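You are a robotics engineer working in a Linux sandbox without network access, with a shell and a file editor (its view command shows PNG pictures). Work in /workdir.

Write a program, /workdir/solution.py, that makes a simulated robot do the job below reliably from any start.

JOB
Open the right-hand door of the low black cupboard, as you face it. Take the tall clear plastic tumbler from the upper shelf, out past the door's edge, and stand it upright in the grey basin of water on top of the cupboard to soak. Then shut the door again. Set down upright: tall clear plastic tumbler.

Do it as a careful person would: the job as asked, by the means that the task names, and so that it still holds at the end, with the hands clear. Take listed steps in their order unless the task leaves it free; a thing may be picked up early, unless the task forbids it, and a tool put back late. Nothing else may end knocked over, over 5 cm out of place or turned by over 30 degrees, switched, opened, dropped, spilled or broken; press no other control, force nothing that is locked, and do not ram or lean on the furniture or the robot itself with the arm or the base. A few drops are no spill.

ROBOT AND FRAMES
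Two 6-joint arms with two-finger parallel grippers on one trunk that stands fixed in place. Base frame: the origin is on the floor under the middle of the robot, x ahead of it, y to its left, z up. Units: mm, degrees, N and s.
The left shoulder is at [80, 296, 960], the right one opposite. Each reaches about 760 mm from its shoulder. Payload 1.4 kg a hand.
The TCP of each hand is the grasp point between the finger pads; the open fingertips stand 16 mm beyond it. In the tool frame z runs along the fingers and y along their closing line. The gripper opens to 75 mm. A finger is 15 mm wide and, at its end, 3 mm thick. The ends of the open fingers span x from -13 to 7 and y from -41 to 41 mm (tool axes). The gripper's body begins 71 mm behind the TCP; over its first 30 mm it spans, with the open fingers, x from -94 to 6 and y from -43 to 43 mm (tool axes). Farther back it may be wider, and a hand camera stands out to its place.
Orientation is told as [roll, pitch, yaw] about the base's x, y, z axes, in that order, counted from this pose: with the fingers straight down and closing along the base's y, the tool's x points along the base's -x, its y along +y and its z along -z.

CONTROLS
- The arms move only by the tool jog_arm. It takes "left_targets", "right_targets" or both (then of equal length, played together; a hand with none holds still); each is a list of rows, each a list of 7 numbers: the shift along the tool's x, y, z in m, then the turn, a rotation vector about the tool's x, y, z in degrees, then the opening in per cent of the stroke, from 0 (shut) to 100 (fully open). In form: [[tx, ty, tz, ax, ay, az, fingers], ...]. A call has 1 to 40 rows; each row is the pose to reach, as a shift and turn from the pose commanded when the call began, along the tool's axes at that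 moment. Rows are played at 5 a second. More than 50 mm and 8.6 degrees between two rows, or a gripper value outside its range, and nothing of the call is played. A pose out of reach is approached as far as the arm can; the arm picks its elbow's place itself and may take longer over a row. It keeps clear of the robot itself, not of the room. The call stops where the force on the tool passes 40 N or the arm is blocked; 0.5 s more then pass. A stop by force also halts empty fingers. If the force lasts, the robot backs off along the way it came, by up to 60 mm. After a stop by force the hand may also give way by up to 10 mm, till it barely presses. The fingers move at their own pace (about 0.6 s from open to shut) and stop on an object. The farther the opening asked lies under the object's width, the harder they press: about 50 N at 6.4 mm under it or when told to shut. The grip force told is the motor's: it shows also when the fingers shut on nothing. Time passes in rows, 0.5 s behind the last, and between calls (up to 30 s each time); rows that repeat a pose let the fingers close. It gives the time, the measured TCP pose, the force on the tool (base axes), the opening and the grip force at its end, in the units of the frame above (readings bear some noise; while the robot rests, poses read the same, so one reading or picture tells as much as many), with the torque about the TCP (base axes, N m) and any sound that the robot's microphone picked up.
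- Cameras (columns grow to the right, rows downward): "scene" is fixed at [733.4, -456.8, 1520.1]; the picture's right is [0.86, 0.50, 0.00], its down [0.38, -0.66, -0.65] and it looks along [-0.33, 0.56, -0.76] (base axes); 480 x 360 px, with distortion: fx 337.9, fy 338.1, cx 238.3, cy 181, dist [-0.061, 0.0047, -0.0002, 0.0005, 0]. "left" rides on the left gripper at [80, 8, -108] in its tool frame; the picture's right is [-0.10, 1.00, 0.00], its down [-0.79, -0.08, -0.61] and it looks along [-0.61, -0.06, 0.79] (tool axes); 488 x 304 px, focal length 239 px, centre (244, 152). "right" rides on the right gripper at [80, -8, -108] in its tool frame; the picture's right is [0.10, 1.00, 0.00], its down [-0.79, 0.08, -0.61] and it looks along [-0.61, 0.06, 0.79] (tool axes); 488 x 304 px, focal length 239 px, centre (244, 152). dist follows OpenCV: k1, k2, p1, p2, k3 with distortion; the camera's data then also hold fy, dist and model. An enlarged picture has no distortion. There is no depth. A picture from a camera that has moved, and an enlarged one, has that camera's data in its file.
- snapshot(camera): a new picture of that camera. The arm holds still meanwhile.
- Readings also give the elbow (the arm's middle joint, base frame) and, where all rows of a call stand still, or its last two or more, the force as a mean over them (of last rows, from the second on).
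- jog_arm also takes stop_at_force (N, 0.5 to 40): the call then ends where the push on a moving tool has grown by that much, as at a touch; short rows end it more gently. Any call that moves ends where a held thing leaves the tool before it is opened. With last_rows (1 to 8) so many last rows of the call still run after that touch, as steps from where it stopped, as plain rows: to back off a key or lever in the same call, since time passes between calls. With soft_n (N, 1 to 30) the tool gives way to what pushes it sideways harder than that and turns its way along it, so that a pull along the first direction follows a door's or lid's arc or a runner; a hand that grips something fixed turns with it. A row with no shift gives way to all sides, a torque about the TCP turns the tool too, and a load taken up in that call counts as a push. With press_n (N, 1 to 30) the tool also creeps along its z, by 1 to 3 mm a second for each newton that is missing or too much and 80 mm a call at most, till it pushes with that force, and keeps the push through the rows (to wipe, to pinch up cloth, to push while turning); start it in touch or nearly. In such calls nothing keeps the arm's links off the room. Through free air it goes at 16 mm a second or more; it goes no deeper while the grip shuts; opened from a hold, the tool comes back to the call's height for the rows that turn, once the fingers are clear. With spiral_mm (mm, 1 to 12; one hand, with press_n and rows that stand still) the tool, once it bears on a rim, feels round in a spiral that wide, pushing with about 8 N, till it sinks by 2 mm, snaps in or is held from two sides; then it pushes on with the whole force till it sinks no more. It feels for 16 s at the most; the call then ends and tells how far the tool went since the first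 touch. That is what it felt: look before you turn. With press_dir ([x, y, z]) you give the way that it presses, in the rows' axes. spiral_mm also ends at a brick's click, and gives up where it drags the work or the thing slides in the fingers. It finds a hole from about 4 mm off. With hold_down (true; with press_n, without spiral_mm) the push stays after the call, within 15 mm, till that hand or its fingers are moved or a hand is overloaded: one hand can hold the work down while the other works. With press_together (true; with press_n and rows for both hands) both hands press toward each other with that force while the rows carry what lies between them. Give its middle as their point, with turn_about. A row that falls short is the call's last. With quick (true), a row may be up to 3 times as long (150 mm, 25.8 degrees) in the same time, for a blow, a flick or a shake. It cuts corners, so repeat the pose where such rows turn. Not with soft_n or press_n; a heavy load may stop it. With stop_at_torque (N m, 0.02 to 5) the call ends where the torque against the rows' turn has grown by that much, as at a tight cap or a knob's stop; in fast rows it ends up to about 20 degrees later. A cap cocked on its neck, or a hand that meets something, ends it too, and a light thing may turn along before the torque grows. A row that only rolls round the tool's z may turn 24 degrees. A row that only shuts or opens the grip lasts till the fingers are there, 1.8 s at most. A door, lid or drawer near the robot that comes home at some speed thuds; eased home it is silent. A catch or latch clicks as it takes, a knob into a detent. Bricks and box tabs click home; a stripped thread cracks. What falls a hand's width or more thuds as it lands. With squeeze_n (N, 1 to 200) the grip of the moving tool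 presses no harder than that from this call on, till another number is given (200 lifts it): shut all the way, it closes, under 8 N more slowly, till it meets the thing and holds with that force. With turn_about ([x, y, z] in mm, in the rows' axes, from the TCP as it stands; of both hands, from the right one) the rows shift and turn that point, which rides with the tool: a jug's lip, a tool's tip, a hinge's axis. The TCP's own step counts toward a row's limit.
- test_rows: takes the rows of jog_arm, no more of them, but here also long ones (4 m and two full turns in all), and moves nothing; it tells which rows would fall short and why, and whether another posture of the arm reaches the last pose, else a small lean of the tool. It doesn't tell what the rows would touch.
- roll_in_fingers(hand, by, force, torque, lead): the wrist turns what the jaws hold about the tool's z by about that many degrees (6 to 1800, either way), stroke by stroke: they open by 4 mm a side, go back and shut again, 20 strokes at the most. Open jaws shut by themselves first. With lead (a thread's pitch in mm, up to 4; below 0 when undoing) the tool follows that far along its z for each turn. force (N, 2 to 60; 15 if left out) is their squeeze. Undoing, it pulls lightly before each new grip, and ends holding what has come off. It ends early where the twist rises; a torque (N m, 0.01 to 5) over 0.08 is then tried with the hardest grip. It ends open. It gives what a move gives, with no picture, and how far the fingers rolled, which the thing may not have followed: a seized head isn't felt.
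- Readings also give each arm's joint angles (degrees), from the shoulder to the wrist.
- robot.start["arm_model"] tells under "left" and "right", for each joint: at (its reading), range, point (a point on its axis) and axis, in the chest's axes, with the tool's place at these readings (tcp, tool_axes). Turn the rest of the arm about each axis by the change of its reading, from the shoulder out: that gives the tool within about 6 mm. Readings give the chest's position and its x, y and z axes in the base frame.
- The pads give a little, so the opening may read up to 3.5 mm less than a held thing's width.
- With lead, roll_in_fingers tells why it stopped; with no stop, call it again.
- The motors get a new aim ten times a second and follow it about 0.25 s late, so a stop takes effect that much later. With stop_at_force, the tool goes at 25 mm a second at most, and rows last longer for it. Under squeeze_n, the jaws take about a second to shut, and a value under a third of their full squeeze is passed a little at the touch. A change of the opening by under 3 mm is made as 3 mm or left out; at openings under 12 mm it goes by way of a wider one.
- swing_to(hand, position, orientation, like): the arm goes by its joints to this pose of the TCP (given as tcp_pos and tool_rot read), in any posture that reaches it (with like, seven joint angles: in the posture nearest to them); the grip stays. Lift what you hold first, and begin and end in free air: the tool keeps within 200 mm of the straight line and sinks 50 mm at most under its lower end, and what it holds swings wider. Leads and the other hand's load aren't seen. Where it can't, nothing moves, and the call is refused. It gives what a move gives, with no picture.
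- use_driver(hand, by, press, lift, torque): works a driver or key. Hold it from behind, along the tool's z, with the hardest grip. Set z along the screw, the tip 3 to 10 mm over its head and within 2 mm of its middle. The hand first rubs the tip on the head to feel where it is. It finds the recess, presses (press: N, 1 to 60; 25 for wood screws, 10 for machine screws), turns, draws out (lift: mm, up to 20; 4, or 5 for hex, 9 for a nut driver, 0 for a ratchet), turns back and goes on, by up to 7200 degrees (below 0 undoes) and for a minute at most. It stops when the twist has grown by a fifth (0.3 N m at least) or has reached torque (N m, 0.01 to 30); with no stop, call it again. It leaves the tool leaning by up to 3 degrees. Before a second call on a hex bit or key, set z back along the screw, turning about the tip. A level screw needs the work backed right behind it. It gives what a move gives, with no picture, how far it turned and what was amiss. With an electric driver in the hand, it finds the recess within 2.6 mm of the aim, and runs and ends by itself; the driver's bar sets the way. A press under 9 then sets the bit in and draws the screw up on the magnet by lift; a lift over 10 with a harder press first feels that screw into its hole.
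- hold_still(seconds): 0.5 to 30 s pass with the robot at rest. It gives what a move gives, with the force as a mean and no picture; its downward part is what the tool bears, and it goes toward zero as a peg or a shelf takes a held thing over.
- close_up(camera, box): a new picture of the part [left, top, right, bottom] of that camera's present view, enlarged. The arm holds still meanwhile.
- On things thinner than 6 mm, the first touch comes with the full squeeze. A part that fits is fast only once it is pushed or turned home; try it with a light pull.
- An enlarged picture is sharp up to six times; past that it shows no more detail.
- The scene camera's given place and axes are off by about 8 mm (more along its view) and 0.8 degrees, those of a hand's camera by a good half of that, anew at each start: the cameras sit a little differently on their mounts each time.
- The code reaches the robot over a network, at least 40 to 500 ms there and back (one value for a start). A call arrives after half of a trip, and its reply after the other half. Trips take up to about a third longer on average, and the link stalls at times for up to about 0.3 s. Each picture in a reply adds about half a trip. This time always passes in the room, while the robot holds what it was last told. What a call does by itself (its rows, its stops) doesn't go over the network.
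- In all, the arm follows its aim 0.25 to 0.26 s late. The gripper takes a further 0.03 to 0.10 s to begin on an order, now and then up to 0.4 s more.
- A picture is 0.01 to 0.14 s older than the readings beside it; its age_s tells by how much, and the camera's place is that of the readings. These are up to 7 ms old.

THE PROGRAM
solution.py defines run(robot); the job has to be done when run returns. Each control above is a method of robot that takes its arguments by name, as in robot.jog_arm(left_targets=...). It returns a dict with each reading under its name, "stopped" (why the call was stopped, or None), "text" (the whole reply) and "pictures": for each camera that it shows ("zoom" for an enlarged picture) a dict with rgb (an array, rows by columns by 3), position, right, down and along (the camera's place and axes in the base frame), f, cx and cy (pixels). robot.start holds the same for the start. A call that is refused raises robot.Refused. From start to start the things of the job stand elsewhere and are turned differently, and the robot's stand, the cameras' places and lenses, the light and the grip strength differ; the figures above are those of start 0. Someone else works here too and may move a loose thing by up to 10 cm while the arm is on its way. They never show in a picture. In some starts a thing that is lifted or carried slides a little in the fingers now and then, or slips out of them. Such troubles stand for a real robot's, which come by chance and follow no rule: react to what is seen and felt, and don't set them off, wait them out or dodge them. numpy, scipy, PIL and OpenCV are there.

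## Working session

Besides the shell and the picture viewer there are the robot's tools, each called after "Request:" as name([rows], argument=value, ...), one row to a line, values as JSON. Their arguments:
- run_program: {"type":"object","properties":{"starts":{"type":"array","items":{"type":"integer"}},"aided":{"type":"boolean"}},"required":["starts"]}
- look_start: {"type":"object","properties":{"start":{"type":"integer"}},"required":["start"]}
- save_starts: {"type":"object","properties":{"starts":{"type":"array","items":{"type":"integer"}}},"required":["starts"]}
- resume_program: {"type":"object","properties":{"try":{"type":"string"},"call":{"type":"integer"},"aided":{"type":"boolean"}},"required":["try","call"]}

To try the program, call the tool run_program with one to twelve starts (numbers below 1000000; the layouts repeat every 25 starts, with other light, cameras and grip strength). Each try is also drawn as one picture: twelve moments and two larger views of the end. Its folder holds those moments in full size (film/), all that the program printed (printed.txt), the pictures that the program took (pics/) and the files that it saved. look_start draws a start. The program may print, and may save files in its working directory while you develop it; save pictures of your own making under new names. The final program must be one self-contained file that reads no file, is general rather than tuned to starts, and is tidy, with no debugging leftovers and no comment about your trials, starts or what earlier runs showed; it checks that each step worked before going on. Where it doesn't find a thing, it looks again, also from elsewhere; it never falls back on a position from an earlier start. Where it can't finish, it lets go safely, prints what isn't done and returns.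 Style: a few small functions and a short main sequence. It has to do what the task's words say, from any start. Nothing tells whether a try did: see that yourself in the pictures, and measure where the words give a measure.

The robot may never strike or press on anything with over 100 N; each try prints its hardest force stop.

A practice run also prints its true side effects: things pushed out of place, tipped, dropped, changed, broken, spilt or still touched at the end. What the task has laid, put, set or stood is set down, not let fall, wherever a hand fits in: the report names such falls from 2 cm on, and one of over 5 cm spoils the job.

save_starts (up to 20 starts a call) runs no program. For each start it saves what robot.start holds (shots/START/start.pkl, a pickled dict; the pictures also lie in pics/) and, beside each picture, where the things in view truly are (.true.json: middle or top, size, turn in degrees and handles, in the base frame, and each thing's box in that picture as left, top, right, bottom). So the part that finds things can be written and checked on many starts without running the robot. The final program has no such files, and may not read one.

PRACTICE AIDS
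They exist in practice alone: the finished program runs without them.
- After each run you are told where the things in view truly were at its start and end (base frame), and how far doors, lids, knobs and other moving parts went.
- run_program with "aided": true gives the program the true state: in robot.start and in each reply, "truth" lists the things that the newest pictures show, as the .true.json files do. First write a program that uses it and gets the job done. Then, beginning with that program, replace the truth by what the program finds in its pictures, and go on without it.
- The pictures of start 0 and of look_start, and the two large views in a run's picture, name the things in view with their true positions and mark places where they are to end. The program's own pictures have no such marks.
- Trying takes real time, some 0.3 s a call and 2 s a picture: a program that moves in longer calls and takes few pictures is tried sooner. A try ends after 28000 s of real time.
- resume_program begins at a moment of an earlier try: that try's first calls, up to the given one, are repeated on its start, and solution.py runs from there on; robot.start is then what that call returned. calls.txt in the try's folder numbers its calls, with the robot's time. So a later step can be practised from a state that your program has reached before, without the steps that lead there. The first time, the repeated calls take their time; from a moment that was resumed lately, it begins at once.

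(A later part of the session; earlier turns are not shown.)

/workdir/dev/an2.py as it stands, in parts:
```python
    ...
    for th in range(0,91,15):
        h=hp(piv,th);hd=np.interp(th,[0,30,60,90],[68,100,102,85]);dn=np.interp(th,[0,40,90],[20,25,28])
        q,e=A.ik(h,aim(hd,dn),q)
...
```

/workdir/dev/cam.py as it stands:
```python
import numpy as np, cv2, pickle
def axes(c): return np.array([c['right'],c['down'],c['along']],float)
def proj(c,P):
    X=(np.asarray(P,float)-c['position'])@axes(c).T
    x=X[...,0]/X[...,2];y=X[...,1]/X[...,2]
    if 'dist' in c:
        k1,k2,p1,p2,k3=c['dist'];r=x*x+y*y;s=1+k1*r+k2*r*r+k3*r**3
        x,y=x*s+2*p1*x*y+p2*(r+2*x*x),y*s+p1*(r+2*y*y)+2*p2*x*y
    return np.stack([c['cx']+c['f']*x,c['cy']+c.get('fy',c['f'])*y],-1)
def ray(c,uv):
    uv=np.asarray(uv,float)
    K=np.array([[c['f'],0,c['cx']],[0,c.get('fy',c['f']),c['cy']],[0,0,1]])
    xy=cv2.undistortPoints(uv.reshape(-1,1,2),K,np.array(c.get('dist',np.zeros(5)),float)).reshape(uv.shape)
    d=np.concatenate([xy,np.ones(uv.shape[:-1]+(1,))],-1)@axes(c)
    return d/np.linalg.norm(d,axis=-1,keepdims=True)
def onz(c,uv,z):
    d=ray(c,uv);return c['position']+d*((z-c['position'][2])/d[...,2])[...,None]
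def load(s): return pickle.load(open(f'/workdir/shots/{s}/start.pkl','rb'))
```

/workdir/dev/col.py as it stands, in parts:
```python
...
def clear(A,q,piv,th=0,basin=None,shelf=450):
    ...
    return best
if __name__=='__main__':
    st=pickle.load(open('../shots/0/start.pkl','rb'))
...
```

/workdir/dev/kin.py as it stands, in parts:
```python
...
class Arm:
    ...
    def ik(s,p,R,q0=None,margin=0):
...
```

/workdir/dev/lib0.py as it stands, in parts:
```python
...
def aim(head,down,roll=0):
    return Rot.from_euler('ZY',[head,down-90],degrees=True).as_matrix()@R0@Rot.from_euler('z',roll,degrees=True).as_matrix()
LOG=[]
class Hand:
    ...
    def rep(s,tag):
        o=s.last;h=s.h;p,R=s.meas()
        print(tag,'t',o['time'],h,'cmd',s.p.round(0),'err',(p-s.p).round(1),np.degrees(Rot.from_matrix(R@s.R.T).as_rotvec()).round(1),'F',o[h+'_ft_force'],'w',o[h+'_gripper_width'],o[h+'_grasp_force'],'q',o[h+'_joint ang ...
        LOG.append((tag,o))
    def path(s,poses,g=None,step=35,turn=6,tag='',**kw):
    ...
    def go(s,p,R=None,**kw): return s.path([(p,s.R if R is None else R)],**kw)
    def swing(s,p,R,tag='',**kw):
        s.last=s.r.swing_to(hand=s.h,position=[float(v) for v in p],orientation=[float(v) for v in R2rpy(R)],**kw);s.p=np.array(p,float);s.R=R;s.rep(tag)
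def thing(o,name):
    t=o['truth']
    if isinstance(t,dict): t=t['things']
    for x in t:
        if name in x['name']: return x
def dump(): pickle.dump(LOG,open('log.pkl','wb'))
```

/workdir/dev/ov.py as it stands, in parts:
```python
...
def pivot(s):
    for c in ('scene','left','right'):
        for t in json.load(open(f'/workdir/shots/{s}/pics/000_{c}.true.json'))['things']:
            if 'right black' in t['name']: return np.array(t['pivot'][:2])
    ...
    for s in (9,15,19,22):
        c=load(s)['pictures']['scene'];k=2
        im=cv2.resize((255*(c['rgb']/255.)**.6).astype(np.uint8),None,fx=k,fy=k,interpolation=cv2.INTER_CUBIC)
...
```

```bash
cd /workdir/dev; sed -i 's/hd=np.interp(th,\[0,30,60,90\],\[68,100,102,85\])/hd=np.degrees(np.arctan2(h[1]+300,h[0]-60))+np.interp(th,[0,30,60,90],[4,36,56,72])/; s/\[20,25,28\]/[20,27,35]/' an2.py; python3 an2.py | awk '/^\(/ || /^   (0|30|45|75|90) /'
cat > an3.py <<'E'
from col import *
st=pickle.load(open('../shots/0/start.pkl','rb'))
L=Arm(st,'left');A=Arm(st,'right');np.set_printoptions(precision=0,suppress=True,linewidth=200)
print('look inside')
for (u,n,z,hd,dn) in [(200,130,700,35,55),(200,130,620,35,42),(200,90,570,35,30)]:
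  for piv in [(598,77),(633,112),(633,41),(704,41),(704,-29),(775,-29)]:
    p=np.r_[piv,z]+u*U+n*N
    q,e=L.ik(p,aim(hd,dn),[20,60,120,-30,90,0]);print(piv,p,'e%.0f'%e,q,'%d %s %s'%clear(L,q,piv,88))
print('overview')
for nm,a,p,hd,dn in [('L',L,(300,150,1000),20,75),('L',L,(400,180,1020),15,50),('L',L,(300,420,1150),20,45),('R',A,(330,-40,900),55,65),('R',A,(330,0,820),60,50)]:
    q,e=a.ik(np.array(p),aim(hd,dn));print(nm,p,'e%.0f'%e,q,['%d %s %s'%clear(a,q,piv,0) for piv in [(598,77),(633,41),(704,-29)]])
E
python3 an3.py
```

```text
(598, 77)
   0 [322. 299. 680.] 70.35841576787807 e0 [ 65.  82.  72. -44.  85.  -2.] marg 35 plat 38 fore 5 door tip
   30 [248. 131. 680.] 102.43510198115233 e0 [ 54.  63. 118. -56.  48. -25.] marg 32 plat 37 w5 4 door tip
   45 [246.  39. 680.] 107.24763157278565 e0 [ 44.  57. 132. -49.  38. -42.] marg 36 plat 44 w5 10 door tip
   75 [ 312. -132.  680.] 97.68770724366564 e0 [ 11.  50. 134.  -9.  33. -84.] marg 30 plat 105 upper 7 door tip
   90 [ 376. -199.  680.] 89.7641524830501 e0 [ -2.  52. 121.   9.  35. -93.] marg 25 plat 103 upper -2 door tip
(633, 112)
   0 [357. 334. 680.] 68.88323322074828 e0 [ 64.  92.  47. -29.  85.  -2.] marg 25 plat 32 elbow 6 door tip
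   30 [283. 166. 680.] 100.43018418787031 e0 [ 54.  66. 105. -47.  49. -24.] marg 40 plat 66 w5 5 door tip
   45 [281.  74. 680.] 105.42077312751098 e0 [ 45.  59. 121. -43.  39. -40.] marg 37 plat 74 w5 11 door tip
   75 [347. -97. 680.] 99.26956606925674 e0 [ 16.  53. 124.  -7.  33. -78.] marg 31 plat 103 upper 8 door tip
   90 [ 411. -164.  680.] 93.21371455333498 e0 [  4.  56. 110.  13.  35. -89.] marg 29 plat 99 upper -1 door tip
(633, 41)
   0 [357. 263. 680.] 66.17010751923854 e0 [ 61.  79.  79. -48.  85.  -2.] marg 38 plat 59 fore 8 door tip
   30 [283.  95. 680.] 96.5600875464809 e0 [ 48.  62. 122. -59.  47. -26.] marg 29 plat 53 w5 8 door tip
   45 [281.   3. 680.] 99.89400081508597 e0 [ 36.  57. 134. -51.  38. -43.] marg 35 plat 60 w5 15 door tip
   75 [ 347. -168.  680.] 88.70207913511788 e0 [  3.  51. 131.  -9.  33. -82.] marg 30 plat 105 upper 3 door tip
   90 [ 411. -235.  680.] 82.5284372460336 e0 [ -8.  54. 115.  11.  35. -90.] marg 27 plat 101 upper -4 door tip
(704, 41)
   0 [428. 263. 680.] 60.81490511051851 e0 [ 56.  85.  63. -38.  85.  -2.] marg 32 plat 61 upper 11 door tip
   30 [354.  95. 680.] 89.35242794682958 e0 [ 42.  65. 112. -52.  48. -25.] marg 36 plat 89 upper 12 door tip
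   45 [352.   3. 680.] 92.0591290519053 e0 [ 31.  58. 124. -45.  39. -40.] marg 37 plat 96 upper 20 door tip
   75 [ 418. -168.  680.] 84.24425230026726 e0 [  3.  55. 117.  -5.  34. -75.] marg 31 plat 100 upper 1 door tip
   90 [ 482. -235.  680.] 80.78729405851692 e0 [ -6.  61.  96.  19.  35. -85.] marg 33 plat 93 upper -5 door tip
(704, -29)
   0 [428. 193. 680.] 57.24520668036824 e0 [ 52.  77.  87. -53.  85.  -2.] marg 34 plat 73 upper 13 door tip
   30 [354.  25. 680.] 83.8865950172787 e0 [ 35.  62. 125. -62.  47. -26.] marg 26 plat 86 w5 15 door tip
   45 [352. -67. 680.] 84.58794903652536 e0 [ 21.  57. 134. -51.  38. -43.] marg 35 plat 91 w5 18 door tip
   75 [ 418. -238.  680.] 73.83513741625795 e0 [ -9.  53. 121.  -6.  33. -76.] marg 31 plat 102 upper -3 door tip
   90 [ 482. -305.  680.] 71.3521235182921 e0 [-16.  60.  98.  18.  35. -85.] marg 32 plat 94 upper -7 door tip
(775, -29)
   0 [499. 193. 680.] 52.303026448286545 e0 [ 47.  83.  69. -42.  85.  -2.] marg 34 plat 64 upper 16 door tip
   30 [425.  25. 680.] 77.70475227633776 e0 [ 30.  64. 113. -52.  48. -25.] marg 35 plat 89 upper 19 door tip
   45 [423. -67. 680.] 78.69532115283698 e0 [ 18.  59. 121. -43.  39. -40.] marg 37 plat 95 upper 14 door tip
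   75 [ 489. -238.  680.] 72.23246882591636 e0 [ -7.  59. 104.   1.  34. -71.] marg 32 plat 95 upper -3 door tip
   90 [ 553. -305.  680.] 71.4454278944476 e0 [-14.  71.  73.  29.  35. -81.] marg 33 plat 81 upper -7 door tip
look inside
(598, 77) [365. 126. 700.] e0 [ 39.  42. 124.   4. 123.  71.] 93 plat cam
(633, 112) [400. 161. 700.] e0 [ 31.  43. 123.  -2. 122.  61.] 109 top plate
(633, 41) [400.  90. 700.] e0 [ 40.  48. 109.  12. 124.  72.] 108 plat upper
(704, 41) [471.  90. 700.] e0 [ 34.  56.  92.  18. 122.  65.] 99 plat upper
(704, -29) [471.  20. 700.] e0 [ 41.  64.  74.  33. 124.  73.] 89 plat upper
(775, -29) [542.  20. 700.] e0 [ 36.  79.  44.  45. 123.  67.] 70 plat upper
(598, 77) [365. 126. 620.] e0 [ 45.  62. 119. -12. 137.  75.] 73 plat w5
(633, 112) [400. 161. 620.] e0 [ 36.  63. 121. -23. 135.  63.] 91 plat upper
(633, 41) [400.  90. 620.] e0 [ 45.  66. 105.  -2. 137.  75.] 87 plat upper
(704, 41) [471.  90. 620.] e0 [ 38.  70.  91.   1. 135.  66.] 81 plat upper
(704, -29) [471.  20. 620.] e0 [ 45.  78.  70.  21. 137.  75.] 71 plat upper
(775, -29) [542.  20. 620.] e0 [ 40.  90.  43.  30. 136.  67.] 54 plat upper
(598, 77) [393. 155. 570.] e0 [ 43.  79. 112. -31. 148.  66.] 70 plat upper
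(633, 112) [428. 190. 570.] e0 [ 34.  80. 113. -45. 144.  52.] 69 plat upper
(633, 41) [428. 119. 570.] e0 [ 43.  80.  99. -19. 148.  67.] 68 plat upper
(704, 41) [499. 119. 570.] e0 [ 37.  84.  85. -18. 145.  56.] 62 plat upper
(704, -29) [499.  49. 570.] e0 [ 43.  91.  64.   6. 148.  68.] 53 plat upper
(775, -29) [570.  49. 570.] e0 [ 38. 104.  32.  16. 146.  59.] 26 plat upper
overview
L (300, 150, 1000) e0 [ 32.  -0.  99.  72. 102.  51.] ['134 plat upper', '134 plat upper', '134 plat upper']
L (400, 180, 1020) e0 [ 27.  -2. 102.  48. 116.  35.] ['134 plat upper', '134 plat upper', '109 carton tip']
L (300, 420, 1150) e0 [-30. -21.  90.  67.  83.  -7.] ['129 plat upper', '129 plat upper', '129 plat upper']
R (330, -40, 900) e0 [ 43.  12. 111.  33.  85. -11.] ['113 plat cam', '113 plat cam', '113 plat cam']
R (330, 0, 820) e0 [ 45.  19. 129.  -7.  81. -11.] ['75 plat cam', '75 plat cam', '75 plat cam']
```

```bash
cd /workdir/dev; cat >> lib0.py <<'E'
U=np.array([-1,1,0])/2**.5;N=np.array([-1,-1,0])/2**.5
def snap(robot,cam,tag):
    o=robot.snapshot(camera=cam);LOG.append((tag,o));return o
E
cat > e2.py <<'E'
def run(robot):
    LOG.append(('start',robot.start))
    D=thing(robot.start,'right black');piv=np.array(D['pivot'][:2])
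    L=Hand(robot,'left');R=Hand(robot,'right')
    def hp(th,r=352,o=38,z=680):
        a=np.radians(135+th);u=np.array([np.cos(a),np.sin(a),0]);n=np.array([-u[1],u[0],0])
        return np.r_[piv,z]+r*u+o*n
    def hr(th):
        h=hp(th);return aim(np.degrees(np.arctan2(h[1]+300,h[0]-60))+np.interp(th,[0,30,60,90],[4,36,56,72]),np.interp(th,[0,40,90],[20,27,35]))
    L.swing([330,330,1150],aim(5,50),tag='park');snap(robot,'left','l_over')
    R.swing([340,-60,900],aim(55,60),tag='over');snap(robot,'right','r_over');snap(robot,'scene','s_over')
    A=hr(0);b=np.degrees(np.arctan2(A[1,2],A[0,2]));fw=np.array([A[0,2],A[1,2],0]);fw/=np.linalg.norm(fw)
    R.swing(hp(0)-150*fw+[20,0,60],aim(b+8,35),tag='pre0');snap(robot,'right','r_pre0')
    R.go(hp(0)-70*fw,A,tag='pre1');snap(robot,'right','r_pre1')
    R.go(hp(0),tag='at',step=15);snap(robot,'right','r_at')
    R.path([(R.p,R.R)]*3,g=0,tag='grip',squeeze_n=30)
    for a,b in ((1,4),(5,30),(33,60),(63,90)):
        R.path([(hp(t),hr(t)) for t in range(a,b+1,1 if b<5 else 3)],tag='open')
    snap(robot,'scene','s_open')
    L.swing([340,150,1000],aim(10,70),tag='via')
    for i,(u,n,z,hd,dn) in enumerate([(200,130,700,35,55),(200,130,620,35,42),(240,100,580,30,30)]):
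        (L.go if i else L.swing)(np.r_[piv,z]+u*U+n*N,aim(hd,dn),tag='look');o=snap(robot,'left','l_in%d'%i)
    dump()
E
cat lib0.py e2.py > ../solution.py
```

```text
(no output)
```

Request:
run_program(starts=[0,11], aided=true)

```text
start 0: the program ran to its end; ended at 28 s after 24 calls; force stops 0; side effects: cupboard door2 is still touched; picture: runs/005_start0/film.png
truly, at the start (base frame, mm): right black cupboard door middle [499.0, 188.0, 441.0], turned to 0.0 degrees (shut 0.0, open 108.0); water basin top [731.0, 311.0, 804.0], turned 156.0 degrees; carton front flap middle [397.0, 466.0, 998.0], turned to -0.0 degrees (shut 0.0, open 200.0); carton right flap middle [467.0, 433.0, 994.0], turned to -0.0 degrees (shut 0.0, open 200.0); spares carton middle [431.0, 488.0, 896.0], turned -57.0 degrees; carton back flap middle [465.0, 510.0, 998.0], turned to -0.0 degrees (shut 0.0, open 200.0)
truly, at the end (base frame, mm): right black cupboard door middle [485.0, -92.0, 441.0], turned to 89.5 degrees (shut 0.0, open 108.0); tall tumbler middle [482.0, 281.0, 519.0], turned -45.0 degrees; water basin top [731.0, 311.0, 804.0], turned 156.0 degrees; paper cup middle [556.0, 342.0, 505.0], turned -68.0 degrees; left black cupboard door middle [217.0, 470.0, 441.0], turned to 0.0 degrees (shut 0.0, open 108.0); water basin middle [731.0, 311.0, 829.0], turned 156.0 degrees
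truly, parts that move: right black cupboard door turns from 0 (shut) to 108 (open) degrees: 0 at the start, 0 to 89.5 on the way, 89.5 at the end; carton front flap turns from 0 (shut) to 200 (open) degrees: -0 at the start, -0 to -0 on the way, -0 at the end; carton right flap turns from 0 (shut) to 200 (open) degrees: -0 at the start, -0 to -0 on the way, -0 at the end; carton back flap turns from 0 (shut) to 200 (open) degrees: -0 at the start, -0 to -0 on the way, -0 at the end; left black cupboard door turns from 0 (shut) to 108 (open) degrees: 0 at the start, 0 to 0 on the way, 0 at the end
park t 1.1 left cmd [ 330.  330. 1150.] err [0.1 1.3 2.3] [ 0.3 -0.7  0.5] F [-0.3, -1.7, 0.1] w 75.1 0.3 q [-6.8, -16.3, 0.0, 83.6, 72.1, 89.3, -1.2] stop None []
over t 2.8 right cmd [340. -60. 900.] err [ 0.8  0.8 -2.3] [-0.6  0.4 -0.2] F [4.9, 4.7, 1.0] w 75.1 0.0 q [38.8, 8.3, 0.0, 116.7, 26.6, 82.3, -14.0] stop None []
pre0 t 4.6 right cmd [317. 126. 740.] err [3.8 2.7 5.4] [ 0.5 -0.5 -0.3] F [-0.1, 0.0, 2.8] w 75.1 0.1 q [54.6, 46.9, 0.0, 118.1, -39.1, 74.5, -11.5] stop None []
pre1 t 6.2 right cmd [329. 199. 680.] err [ 1.5 -1.9  2.6] [-0.2  0.1 -0.2] F [-2.2, -5.4, 6.5] w 75.1 0.1 q [59.9, 71.4, 0.0, 102.5, -63.6, 84.2, -2.1] stop None []
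at t 8.2 right cmd [357. 263. 680.] err [1.5 1.3 5.8] [ 0.7 -0.5  0.2] F [-3.9, -7.6, 6.4] w 75.1 0.0 q [60.9, 78.8, 0.0, 79.1, -48.6, 85.0, -1.9] stop None []
grip t 11.9 right cmd [357. 263. 680.] err [-8.7  5.7  3. ] [0.6 0.7 1.5] F [-1.6, -1.2, 2.5] w 11.9 30.7 q [61.6, 79.0, 0.0, 78.8, -48.1, 84.0, -1.2] stop None []
open t 13.4 right cmd [342. 243. 680.] err [-6.3  8.7  3.3] [1.9 0.3 0.8] F [1.7, 5.6, -2.7] w 11.9 30.5 q [60.8, 76.9, 0.0, 86.1, -53.6, 79.5, -2.7] stop None []
open t 15.8 right cmd [284. 101. 680.] err [-7.3  3.7 -1.7] [ 0.8 -0.1  1.4] F [-2.4, 1.1, 0.2] w 11.9 29.5 q [49.5, 63.7, 0.0, 120.8, -60.7, 47.7, -24.5] stop None []
open t 18.6 right cmd [303. -87. 680.] err [-3.   0.7 -8.1] [-0.4 -0.6  0.9] F [-3.2, 0.7, -0.1] w 11.9 28.9 q [20.2, 53.8, 0.0, 136.7, -30.4, 32.9, -67.3] stop None []
open t 21.3 right cmd [ 411. -235.  680.] err [ -6.3  -4.2 -10.2] [-2.6 -0.6  1.5] F [-3.1, -0.2, 0.7] w 11.9 29.6 q [-7.4, 55.0, 0.0, 115.5, 10.5, 37.5, -92.3] stop None []
via t 22.9 left cmd [ 340.  150. 1000.] err [ 0.3 -0.8  5.2] [-0.4 -0.8 -0.2] F [-1.2, 1.5, 1.2] w 75.1 0.1 q [30.1, 2.5, 0.0, 95.9, 65.1, 102.6, 38.1] stop None []
look t 24.3 left cmd [400.  90. 700.] err [ 1.4 -1.5  2.4] [-0.3  0.2 -0. ] F [-1.1, 2.5, 2.6] w 75.1 0.1 q [39.8, 47.7, 0.0, 108.8, 13.0, 123.2, 71.6] stop None []
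look t 25.9 left cmd [400.  90. 620.] err [ 2.3 -0.5  3.8] [-0.5  0.3 -0.2] F [-2.3, 2.3, 6.1] w 75.1 0.1 q [44.7, 64.7, 0.0, 105.7, -1.9, 136.4, 74.6] stop None []
look t 27.4 left cmd [393. 140. 580.] err [ 1.9 -5.1  2.3] [-0.9 -0.2 -0.5] F [-0.3, -1.8, 2.1] w 75.1 0.1 q [44.4, 76.2, 0.0, 115.3, -37.6, 145.8, 60.3] stop None []

start 11: the program ran to its end; ended at 26 s after 24 calls; force stops 0; side effects: cupboard door2 is still touched; picture: runs/005_start11/film.png
truly, at the start (base frame, mm): right black cupboard door middle [499.0, 259.0, 441.0], turned to 0.0 degrees (shut 0.0, open 108.0); water basin top [675.0, 417.0, 804.0], turned -5.0 degrees; carton front flap middle [397.0, 537.0, 998.0], turned to -0.0 degrees (shut 0.0, open 200.0); carton right flap middle [467.0, 504.0, 994.0], turned to -0.0 degrees (shut 0.0, open 200.0); spares carton middle [431.0, 559.0, 896.0], turned -57.0 degrees; carton back flap middle [465.0, 581.0, 998.0], turned to -0.0 degrees (shut 0.0, open 200.0)
truly, at the end (base frame, mm): right black cupboard door middle [483.0, -19.0, 441.0], turned to 88.6 degrees (shut 0.0, open 108.0); tall tumbler middle [489.0, 346.0, 519.0], turned -45.0 degrees; water basin top [675.0, 417.0, 804.0], turned -5.0 degrees; paper cup middle [562.0, 407.0, 505.0], turned -68.0 degrees; left black cupboard door middle [217.0, 541.0, 441.0], turned to 0.0 degrees (shut 0.0, open 108.0); water basin middle [675.0, 417.0, 829.0], turned -5.0 degrees
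truly, parts that move: right black cupboard door turns from 0 (shut) to 108 (open) degrees: 0 at the start, 0 to 88.6 on the way, 88.6 at the end; carton front flap turns from 0 (shut) to 200 (open) degrees: -0 at the start, -0 to -0 on the way, -0 at the end; carton right flap turns from 0 (shut) to 200 (open) degrees: -0 at the start, -0 to -0 on the way, -0 at the end; carton back flap turns from 0 (shut) to 200 (open) degrees: -0 at the start, -0 to -0 on the way, -0 at the end; carton left flap turns from 0 (shut) to 200 (open) degrees: -0 at the start, -0 to -0 on the way, -0 at the end; left black cupboard door turns from 0 (shut) to 108 (open) degrees: 0 at the start, 0 to 0 on the way, 0 at the end
park t 1.0 left cmd [ 330.  330. 1150.] err [0.  2.1 0.5] [ 0.5 -0.3  0.3] F [-2.6, -0.5, -4.1] w 75.0 0.1 q [-7.0, -16.3, 0.0, 83.9, 72.0, 89.2, -1.6] stop None []
over t 2.4 right cmd [340. -60. 900.] err [ 1.8  0.3 -2.1] [-0.   0.1 -0.5] F [2.5, 1.3, 0.6] w 75.0 0.1 q [38.5, 8.1, 0.0, 117.2, 25.9, 82.0, -14.0] stop None []
pre0 t 4.1 right cmd [323. 194. 740.] err [ 0.4 -3.   0.5] [-0.3 -0.1 -0.2] F [-2.2, -3.4, 3.3] w 75.0 0.1 q [58.2, 54.4, 0.0, 100.8, -28.4, 75.2, -11.0] stop None []
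pre1 t 5.4 right cmd [332. 269. 680.] err [ 1.3 -0.4  4.8] [-0.3 -0.   0. ] F [-2.6, -6.1, 5.9] w 75.0 0.0 q [63.0, 77.5, 0.0, 81.7, -48.8, 84.5, -2.2] stop None []
at t 7.2 right cmd [357. 334. 680.] err [3.1 1.4 7.3] [ 0.4 -0.5  0.2] F [-5.1, -13.0, 7.0] w 75.0 0.1 q [63.7, 91.7, 0.0, 46.6, -28.8, 85.0, -2.1] stop None []
grip t 11.2 right cmd [357. 334. 680.] err [1.9 2.  6. ] [ 0.4 -0.4  0.4] F [-0.6, -3.3, 2.3] w 11.8 32.5 q [63.7, 91.9, 0.0, 46.5, -28.9, 84.9, -2.0] stop None []
open t 12.6 right cmd [342. 314. 680.] err [4.  4.1 6.2] [ 1.5 -1.5 -0.5] F [4.0, 10.4, -0.7] w 11.8 32.1 q [63.2, 86.6, 0.0, 59.6, -37.1, 81.1, -4.1] stop None []
open t 15.0 right cmd [284. 172. 680.] err [3.1 5.7 4.8] [ 1.9 -0.9 -0.1] F [0.4, 2.5, 1.1] w 11.8 32.0 q [54.3, 67.2, 0.0, 103.9, -49.9, 49.8, -22.7] stop None []
open t 17.6 right cmd [303. -16. 680.] err [-0.7  8.   3.8] [ 1.9 -0.5  1.7] F [-0.6, 2.0, 0.5] w 11.8 32.4 q [31.8, 54.4, 0.0, 125.7, -25.8, 31.9, -61.6] stop None []
open t 20.2 right cmd [ 411. -164.  680.] err [-5.   3.3  3.4] [ 1.1 -0.6  1.6] F [-7.1, -0.6, 3.6] w 11.8 31.5 q [4.3, 55.4, 0.0, 110.6, 14.0, 34.0, -90.8] stop None []
via t 21.6 left cmd [ 340.  150. 1000.] err [ 0.7 -0.4  3.9] [-0.4 -0.6 -0.2] F [1.8, -0.1, 2.3] w 75.0 0.1 q [29.9, 2.7, 0.0, 95.9, 65.0, 102.6, 38.0] stop None []
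look t 22.9 left cmd [400. 161. 700.] err [ 1.7 -2.   1.6] [-0.4  0.1 -0.1] F [-0.2, 1.1, 1.1] w 75.0 0.0 q [30.6, 42.3, 0.0, 122.5, -1.1, 121.1, 61.0] stop None []
look t 24.3 left cmd [400. 161. 620.] err [-0.3 -0.1  1.6] [-0.2  0.2  0. ] F [-1.5, 2.9, 5.0] w 75.0 0.1 q [36.1, 62.1, 0.0, 120.8, -22.5, 134.4, 63.1] stop None []
look t 25.7 left cmd [393. 211. 580.] err [ 1.7 -4.6  2. ] [-0.5 -0.1 -0.3] F [-0.6, -1.2, 3.0] w 75.0 0.1 q [33.8, 79.2, 0.0, 125.9, -62.8, 140.5, 45.5] stop None []
```

```bash
cd /workdir/dev; cat > mont.py <<'E'
import pickle,sys,cv2,numpy as np,glob
def pics(run):
    out={}
    for tag,o in pickle.load(open(run+'/log.pkl','rb')):
        if tag!='start':
            for c,p in o.get('pictures',{}).items():
                t=tag
                while t in out: t+='+'
                out[t]=(p,o)
    return out
def sheet(ims,cols,path,w=488,h=304):
    rows=-(-len(ims)//cols);M=np.zeros((rows*h,cols*w,3),np.uint8)
    for i,(t,im) in enumerate(ims):
        k=min(w/im.shape[1],h/im.shape[0]);im=cv2.resize(im,None,fx=k,fy=k,interpolation=cv2.INTER_AREA if k<1 else cv2.INTER_CUBIC)[:h,:w].copy()
        cv2.putText(im,t,(3,12),0,.45,(255,255,0),1)
        M[i//cols*h:i//cols*h+im.shape[0],i%cols*w:i%cols*w+im.shape[1]]=im
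    cv2.imwrite(path,M[...,::-1])
if __name__=='__main__':
    ims=[(t,p['rgb']) for r in sys.argv[1:] for t,(p,o) in pics(r).items()]
    sheet(ims,4,'/workdir/pics/sheet.png')
E
python3 mont.py ../runs/005_start0; python3 -c "
from mont import *
for t in pics('../runs/005_start0')['l_in2'][1]['truth']:
    if 'carton' not in t['name']: print(t)"
```

```text
{'name': 'right black cupboard door', 'centre': [485.0, -92.0, 441.0], 'handles': [[409.0, -232.0, 670.0]], 'moves': 'turns', 'axis': [0.0, 0.0, 1.0], 'pivot': [633.0, 41.0, 440.0], 'now': 89.5, 'shut_open': [0.0, 108.0]}
{'name': 'tall tumbler', 'centre': [482.0, 281.0, 519.0], 'size': [58.0, 57.0, 140.0], 'yaw': -45.0, 'tilt': 0, 'foot_top_z': [449.0, 589.0]}
{'name': 'water basin', 'top': [731.0, 311.0, 804.0], 'size': [96.0, 96.0], 'yaw': 156.0}
{'name': 'paper cup', 'centre': [556.0, 342.0, 505.0], 'size': [90.0, 88.0, 112.0], 'yaw': -68.0, 'tilt': 0, 'foot_top_z': [449.0, 561.0]}
{'name': 'left black cupboard door', 'centre': [217.0, 470.0, 441.0], 'handles': [[292.0, 329.0, 670.0]], 'moves': 'turns', 'axis': [0.0, 0.0, -1.0], 'pivot': [70.0, 605.0, 440.0], 'now': 0.0, 'shut_open': [0.0, 108.0]}
{'name': 'water basin', 'centre': [731.0, 311.0, 829.0], 'size': [168.0, 168.0, 57.0], 'yaw': 156.0, 'tilt': 0, 'foot_top_z': [800.0, 857.0]}
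```

View /workdir/pics/sheet.png

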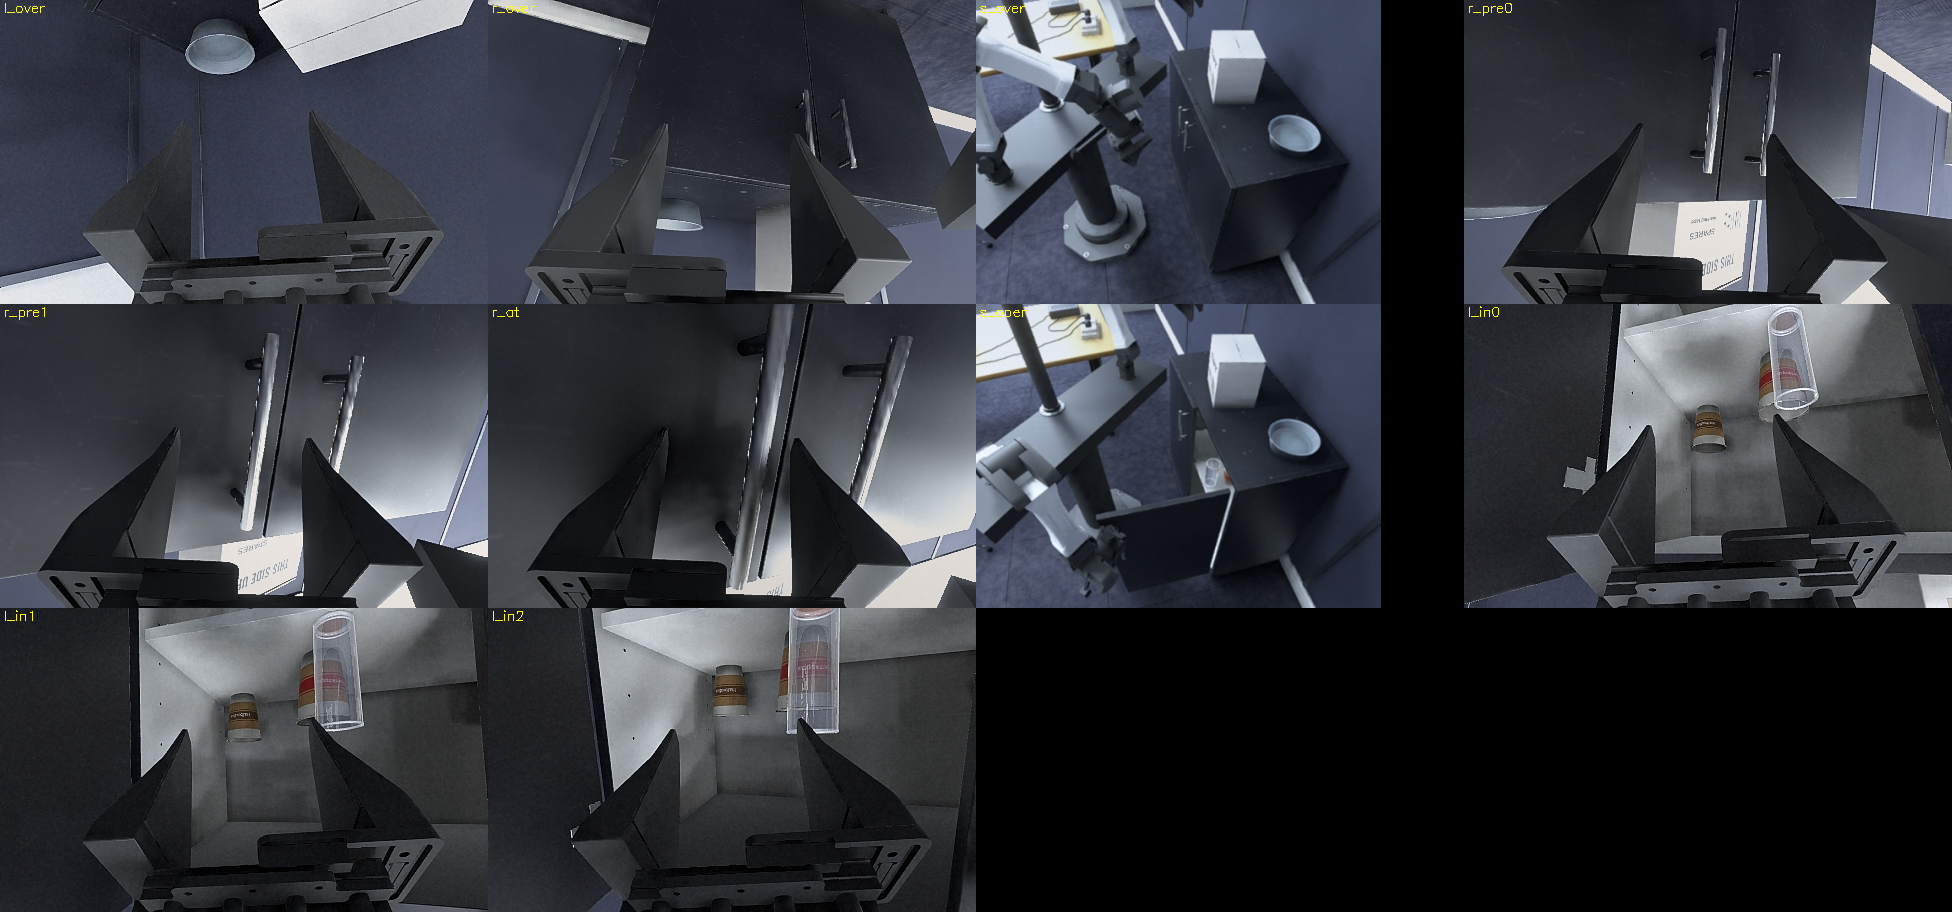

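```bash
cd /workdir/dev; python3 - <<'E'
s=open('lib0.py').read()
s=s.replace("        print(tag,'t'","        note(tag,'t'").replace("LOG=[]","LOG=[]\ndef note(*a): print(*a,file=open('notes.txt','a'))")
open('lib0.py','w').write(s)
s=open('e2.py').read()
s=s.replace("L.swing([330,330,1150],aim(5,50)","L.swing([330,250,1120],aim(10,58)").replace("R.swing([340,-60,900],aim(55,60)","R.swing([330,-70,920],aim(65,47)")
s=s.replace("[(200,130,700,35,55),(200,130,620,35,42),(240,100,580,30,30)]","[(220,140,680,35,58),(220,130,600,35,45),(250,110,560,30,32)]")
open('e2.py','w').write(s)
E
cat lib0.py e2.py > ../solution.py
```

```text
(no output)
```

Request:
run_program(starts=[1,2,3,4,5,6], aided=true)

```text
start 1: the program ran to its end; ended at 29 s after 24 calls; force stops 0; side effects: cupboard door2 is still touched; picture: runs/006_start1/film.png
truly, at the start (base frame, mm): right black cupboard door middle [534.0, 224.0, 441.0], turned to 0.0 degrees (shut 0.0, open 108.0); water basin top [646.0, 352.0, 804.0], turned 167.0 degrees; carton front flap middle [433.0, 501.0, 998.0], turned to -0.0 degrees (shut 0.0, open 200.0); carton right flap middle [502.0, 469.0, 994.0], turned to -0.0 degrees (shut 0.0, open 200.0); spares carton middle [467.0, 523.0, 896.0], turned -57.0 degrees; carton back flap middle [501.0, 545.0, 998.0], turned to -0.0 degrees (shut 0.0, open 200.0); water basin middle [646.0, 352.0, 829.0], turned 167.0 degrees
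truly, at the end (base frame, mm): right black cupboard door middle [521.0, -57.0, 441.0], turned to 89.7 degrees (shut 0.0, open 108.0); tall tumbler middle [537.0, 297.0, 519.0], turned -45.0 degrees; water basin top [646.0, 352.0, 804.0], turned 167.0 degrees; paper cup middle [611.0, 358.0, 505.0], turned -68.0 degrees; left black cupboard door middle [252.0, 506.0, 441.0], turned to 0.0 degrees (shut 0.0, open 108.0); water basin middle [646.0, 352.0, 829.0], turned 167.0 degrees
truly, parts that move: right black cupboard door turns from 0 (shut) to 108 (open) degrees: 0 at the start, 0 to 89.7 on the way, 89.7 at the end; carton front flap turns from 0 (shut) to 200 (open) degrees: -0 at the start, -0 to -0 on the way, -0 at the end; carton right flap turns from 0 (shut) to 200 (open) degrees: -0 at the start, -0 to -0 on the way, -0 at the end; carton back flap turns from 0 (shut) to 200 (open) degrees: -0 at the start, -0 to -0 on the way, -0 at the end; left black cupboard door turns from 0 (shut) to 108 (open) degrees: 0 at the start, 0 to 0 on the way, 0 at the end

start 2: the program ran to its end; ended at 33 s after 24 calls; force stops 0; side effects: cupboard door2 is still touched; picture: runs/006_start2/film.png
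truly, at the start (base frame, mm): right black cupboard door middle [499.0, 189.0, 441.0], turned to 0.0 degrees (shut 0.0, open 108.0); water basin top [654.0, 239.0, 804.0], turned -18.0 degrees; carton front flap middle [397.0, 466.0, 998.0], turned to -0.0 degrees (shut 0.0, open 200.0); carton right flap middle [467.0, 434.0, 994.0], turned to -0.0 degrees (shut 0.0, open 200.0); carton back flap middle [465.0, 510.0, 998.0], turned to -0.0 degrees (shut 0.0, open 200.0); spares carton middle [431.0, 488.0, 896.0], turned -57.0 degrees; water basin middle [654.0, 239.0, 829.0], turned -18.0 degrees
truly, at the end (base frame, mm): right black cupboard door middle [484.0, -90.0, 441.0], turned to 88.9 degrees (shut 0.0, open 108.0); tall tumbler middle [465.0, 299.0, 519.0], turned -45.0 degrees; water basin top [654.0, 239.0, 804.0], turned -18.0 degrees; paper cup middle [539.0, 359.0, 505.0], turned -68.0 degrees; water basin middle [654.0, 239.0, 829.0], turned -18.0 degrees; left black cupboard door middle [217.0, 470.0, 441.0], turned to 0.0 degrees (shut 0.0, open 108.0); paper cup middle [783.0, 355.0, 505.0], turned -44.0 degrees
truly, parts that move: right black cupboard door turns from 0 (shut) to 108 (open) degrees: 0 at the start, 0 to 88.9 on the way, 88.9 at the end; carton front flap turns from 0 (shut) to 200 (open) degrees: -0 at the start, -0 to -0 on the way, -0 at the end; carton right flap turns from 0 (shut) to 200 (open) degrees: -0 at the start, -0 to -0 on the way, -0 at the end; carton back flap turns from 0 (shut) to 200 (open) degrees: -0 at the start, -0 to -0 on the way, -0 at the end; left black cupboard door turns from 0 (shut) to 108 (open) degrees: 0 at the start, 0 to 0 on the way, 0 at the end

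start 3: the program ran to its end; ended at 28 s after 24 calls; force stops 0; side effects: cupboard door2 is still touched; picture: runs/006_start3/film.png
truly, at the start (base frame, mm): right black cupboard door middle [569.0, 118.0, 441.0], turned to 0.0 degrees (shut 0.0, open 108.0); water basin top [669.0, 221.0, 804.0], turned -132.0 degrees; carton front flap middle [468.0, 395.0, 998.0], turned to -0.0 degrees (shut 0.0, open 200.0); carton right flap middle [537.0, 363.0, 994.0], turned to -0.0 degrees (shut 0.0, open 200.0); spares carton middle [502.0, 417.0, 896.0], turned -57.0 degrees; carton back flap middle [536.0, 440.0, 998.0], turned to -0.0 degrees (shut 0.0, open 200.0); water basin middle [669.0, 221.0, 829.0], turned -132.0 degrees
truly, at the end (base frame, mm): right black cupboard door middle [553.0, -160.0, 441.0], turned to 88.5 degrees (shut 0.0, open 108.0); tall tumbler middle [554.0, 210.0, 519.0], turned -45.0 degrees; water basin top [669.0, 221.0, 804.0], turned -132.0 degrees; paper cup middle [628.0, 270.0, 505.0], turned -68.0 degrees; water basin middle [669.0, 221.0, 829.0], turned -132.0 degrees; left black cupboard door middle [287.0, 400.0, 441.0], turned to 0.0 degrees (shut 0.0, open 108.0)
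truly, parts that move: right black cupboard door turns from 0 (shut) to 108 (open) degrees: 0 at the start, 0 to 88.5 on the way, 88.5 at the end; carton front flap turns from 0 (shut) to 200 (open) degrees: -0 at the start, -0 to -0 on the way, -0 at the end; carton right flap turns from 0 (shut) to 200 (open) degrees: -0 at the start, -0 to -0 on the way, -0 at the end; carton back flap turns from 0 (shut) to 200 (open) degrees: -0 at the start, -0 to -0 on the way, -0 at the end; carton left flap turns from 0 (shut) to 200 (open) degrees: -0 at the start, -0 to -0 on the way, -0 at the end; left black cupboard door turns from 0 (shut) to 108 (open) degrees: 0 at the start, 0 to 0 on the way, 0 at the end

start 4: the program ran to its end; ended at 27 s after 24 calls; force stops 0; side effects: cupboard door2 is still touched; picture: runs/006_start4/film.png
truly, at the start (base frame, mm): right black cupboard door middle [569.0, 188.0, 441.0], turned to 0.0 degrees (shut 0.0, open 108.0); water basin top [736.0, 360.0, 804.0], turned 102.0 degrees; carton front flap middle [468.0, 466.0, 998.0], turned to -0.0 degrees (shut 0.0, open 200.0); carton right flap middle [537.0, 433.0, 994.0], turned to -0.0 degrees (shut 0.0, open 200.0); spares carton middle [502.0, 488.0, 896.0], turned -57.0 degrees; carton back flap middle [536.0, 510.0, 998.0], turned to -0.0 degrees (shut 0.0, open 200.0)
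truly, at the end (base frame, mm): right black cupboard door middle [555.0, -91.0, 441.0], turned to 89.2 degrees (shut 0.0, open 108.0); tall tumbler middle [585.0, 245.0, 519.0], turned 60.0 degrees; water basin top [736.0, 360.0, 804.0], turned 102.0 degrees; paper cup middle [611.0, 400.0, 505.0], turned -68.0 degrees; left black cupboard door middle [287.0, 470.0, 441.0], turned to 0.0 degrees (shut 0.0, open 108.0); water basin middle [736.0, 360.0, 829.0], turned 102.0 degrees
truly, parts that move: right black cupboard door turns from 0 (shut) to 108 (open) degrees: 0 at the start, 0 to 89.2 on the way, 89.2 at the end; carton front flap turns from 0 (shut) to 200 (open) degrees: -0 at the start, -0 to -0 on the way, -0 at the end; carton right flap turns from 0 (shut) to 200 (open) degrees: -0 at the start, -0 to -0 on the way, -0 at the end; carton back flap turns from 0 (shut) to 200 (open) degrees: -0 at the start, -0 to -0 on the way, -0 at the end; carton left flap turns from 0 (shut) to 200 (open) degrees: -0 at the start, -0 to -0 on the way, -0 at the end; left black cupboard door turns from 0 (shut) to 108 (open) degrees: 0 at the start, 0 to 0 on the way, 0 at the end

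start 5: the program ran to its end; ended at 33 s after 24 calls; force stops 0; side effects: cupboard door2 is still touched; picture: runs/006_start5/film.png
truly, at the start (base frame, mm): right black cupboard door middle [499.0, 188.0, 441.0], turned to 0.0 degrees (shut 0.0, open 108.0); carton front flap middle [397.0, 466.0, 998.0], turned to -0.0 degrees (shut 0.0, open 200.0); carton right flap middle [467.0, 433.0, 994.0], turned to -0.0 degrees (shut 0.0, open 200.0); spares carton middle [431.0, 488.0, 896.0], turned -57.0 degrees; carton back flap middle [465.0, 510.0, 998.0], turned to -0.0 degrees (shut 0.0, open 200.0)
truly, at the end (base frame, mm): right black cupboard door middle [486.0, -93.0, 441.0], turned to 90.0 degrees (shut 0.0, open 108.0); tall tumbler middle [497.0, 267.0, 519.0], turned -45.0 degrees; water basin top [707.0, 294.0, 804.0], turned -56.0 degrees; paper cup middle [571.0, 327.0, 505.0], turned -68.0 degrees; left black cupboard door middle [217.0, 470.0, 441.0], turned to 0.0 degrees (shut 0.0, open 108.0); water basin middle [707.0, 294.0, 829.0], turned -56.0 degrees
truly, parts that move: right black cupboard door turns from 0 (shut) to 108 (open) degrees: 0 at the start, 0 to 90 on the way, 90 at the end; carton front flap turns from 0 (shut) to 200 (open) degrees: -0 at the start, -0 to -0 on the way, -0 at the end; carton right flap turns from 0 (shut) to 200 (open) degrees: -0 at the start, -0 to -0 on the way, -0 at the end; carton back flap turns from 0 (shut) to 200 (open) degrees: -0 at the start, -0 to -0 on the way, -0 at the end; left black cupboard door turns from 0 (shut) to 108 (open) degrees: 0 at the start, 0 to 0 on the way, 0 at the end

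start 6: the program ran to its end; ended at 25 s after 24 calls; force stops 0; side effects: cupboard door2 is still touched; picture: runs/006_start6/film.png
truly, at the start (base frame, mm): right black cupboard door middle [569.0, 118.0, 441.0], turned to 0.0 degrees (shut 0.0, open 108.0); water basin top [787.0, 246.0, 804.0], turned 28.0 degrees; carton front flap middle [468.0, 395.0, 998.0], turned to -0.0 degrees (shut 0.0, open 200.0); carton right flap middle [537.0, 363.0, 994.0], turned to -0.0 degrees (shut 0.0, open 200.0); spares carton middle [502.0, 417.0, 896.0], turned -57.0 degrees; carton back flap middle [536.0, 440.0, 998.0], turned to -0.0 degrees (shut 0.0, open 200.0)
truly, at the end (base frame, mm): right black cupboard door middle [556.0, -163.0, 441.0], turned to 89.7 degrees (shut 0.0, open 108.0); tall tumbler middle [546.0, 218.0, 519.0], turned -45.0 degrees; water basin top [787.0, 246.0, 804.0], turned 28.0 degrees; paper cup middle [619.0, 279.0, 505.0], turned -68.0 degrees; left black cupboard door middle [287.0, 400.0, 441.0], turned to 0.0 degrees (shut 0.0, open 108.0)
truly, parts that move: right black cupboard door turns from 0 (shut) to 108 (open) degrees: 0 at the start, 0 to 89.7 on the way, 89.7 at the end; carton front flap turns from 0 (shut) to 200 (open) degrees: -0 at the start, -0 to -0 on the way, -0 at the end; carton right flap turns from 0 (shut) to 200 (open) degrees: -0 at the start, -0 to -0 on the way, -0 at the end; carton back flap turns from 0 (shut) to 200 (open) degrees: -0 at the start, -0 to -0 on the way, -0 at the end; left black cupboard door turns from 0 (shut) to 108 (open) degrees: 0 at the start, 0 to 0 on the way, 0 at the end
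```

```bash
cd /workdir/dev; cat > tr.py <<'E'
from mont import *
from ov import U,N,pivot
import re
for r in sorted(glob.glob(sys.argv[1])):
    s=int(r.split('start')[-1]);piv=pivot(s%25);seq=[]
    for tag,o in pickle.load(open(r+'/log.pkl','rb')):
        for t in o.get('truth',[]):
            if 'tumbler' in t['name'] or ('basin' in t['name'] and 'top' in t):
                c=np.array(t.get('centre',t.get('top')));d=c-np.r_[piv,0];v=(t['name'][:4],int(d@U),int(d@N),int(c[2]))
                if v not in [x[1] for x in seq]: seq.append((tag,v))
    print(s,piv,seq)
E
python3 tr.py '../runs/00[56]*'; python3 - <<'E'
from mont import *
ims=[]
for r in ['006_start2','006_start4','006_start6']:
    P=pics('../runs/'+r)
    ims+=[(r[4:]+t,P[t][0]['rgb']) for t in ('r_over','r_pre0','l_in0','l_in2')]
sheet(ims,4,'/workdir/pics/sheet.png')
E
```

```text
0 [633.  41.] [('start', ('wate', 121, -260, 804)), ('s_open', ('tall', 276, -62, 519))]
11 [633. 112.] [('start', ('wate', 185, -245, 804)), ('s_open', ('tall', 267, -63, 519))]
1 [669.  77.] [('start', ('wate', 210, -178, 804)), ('s_open', ('tall', 248, -62, 519))]
2 [633.  42.] [('start', ('wate', 124, -154, 804)), ('s_open', ('tall', 300, -62, 519))]
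3 [704. -29.] [('start', ('wate', 201, -152, 804)), ('s_open', ('tall', 275, -62, 519))]
4 [704.  41.] [('start', ('wate', 202, -248, 804)), ('s_open', ('tall', 228, -60, 519))]
5 [633.  41.] [('l_over', ('wate', 126, -231, 804)), ('s_open', ('tall', 255, -63, 519))]
6 [704. -29.] [('start', ('wate', 135, -253, 804)), ('s_open', ('tall', 286, -62, 519))]
```

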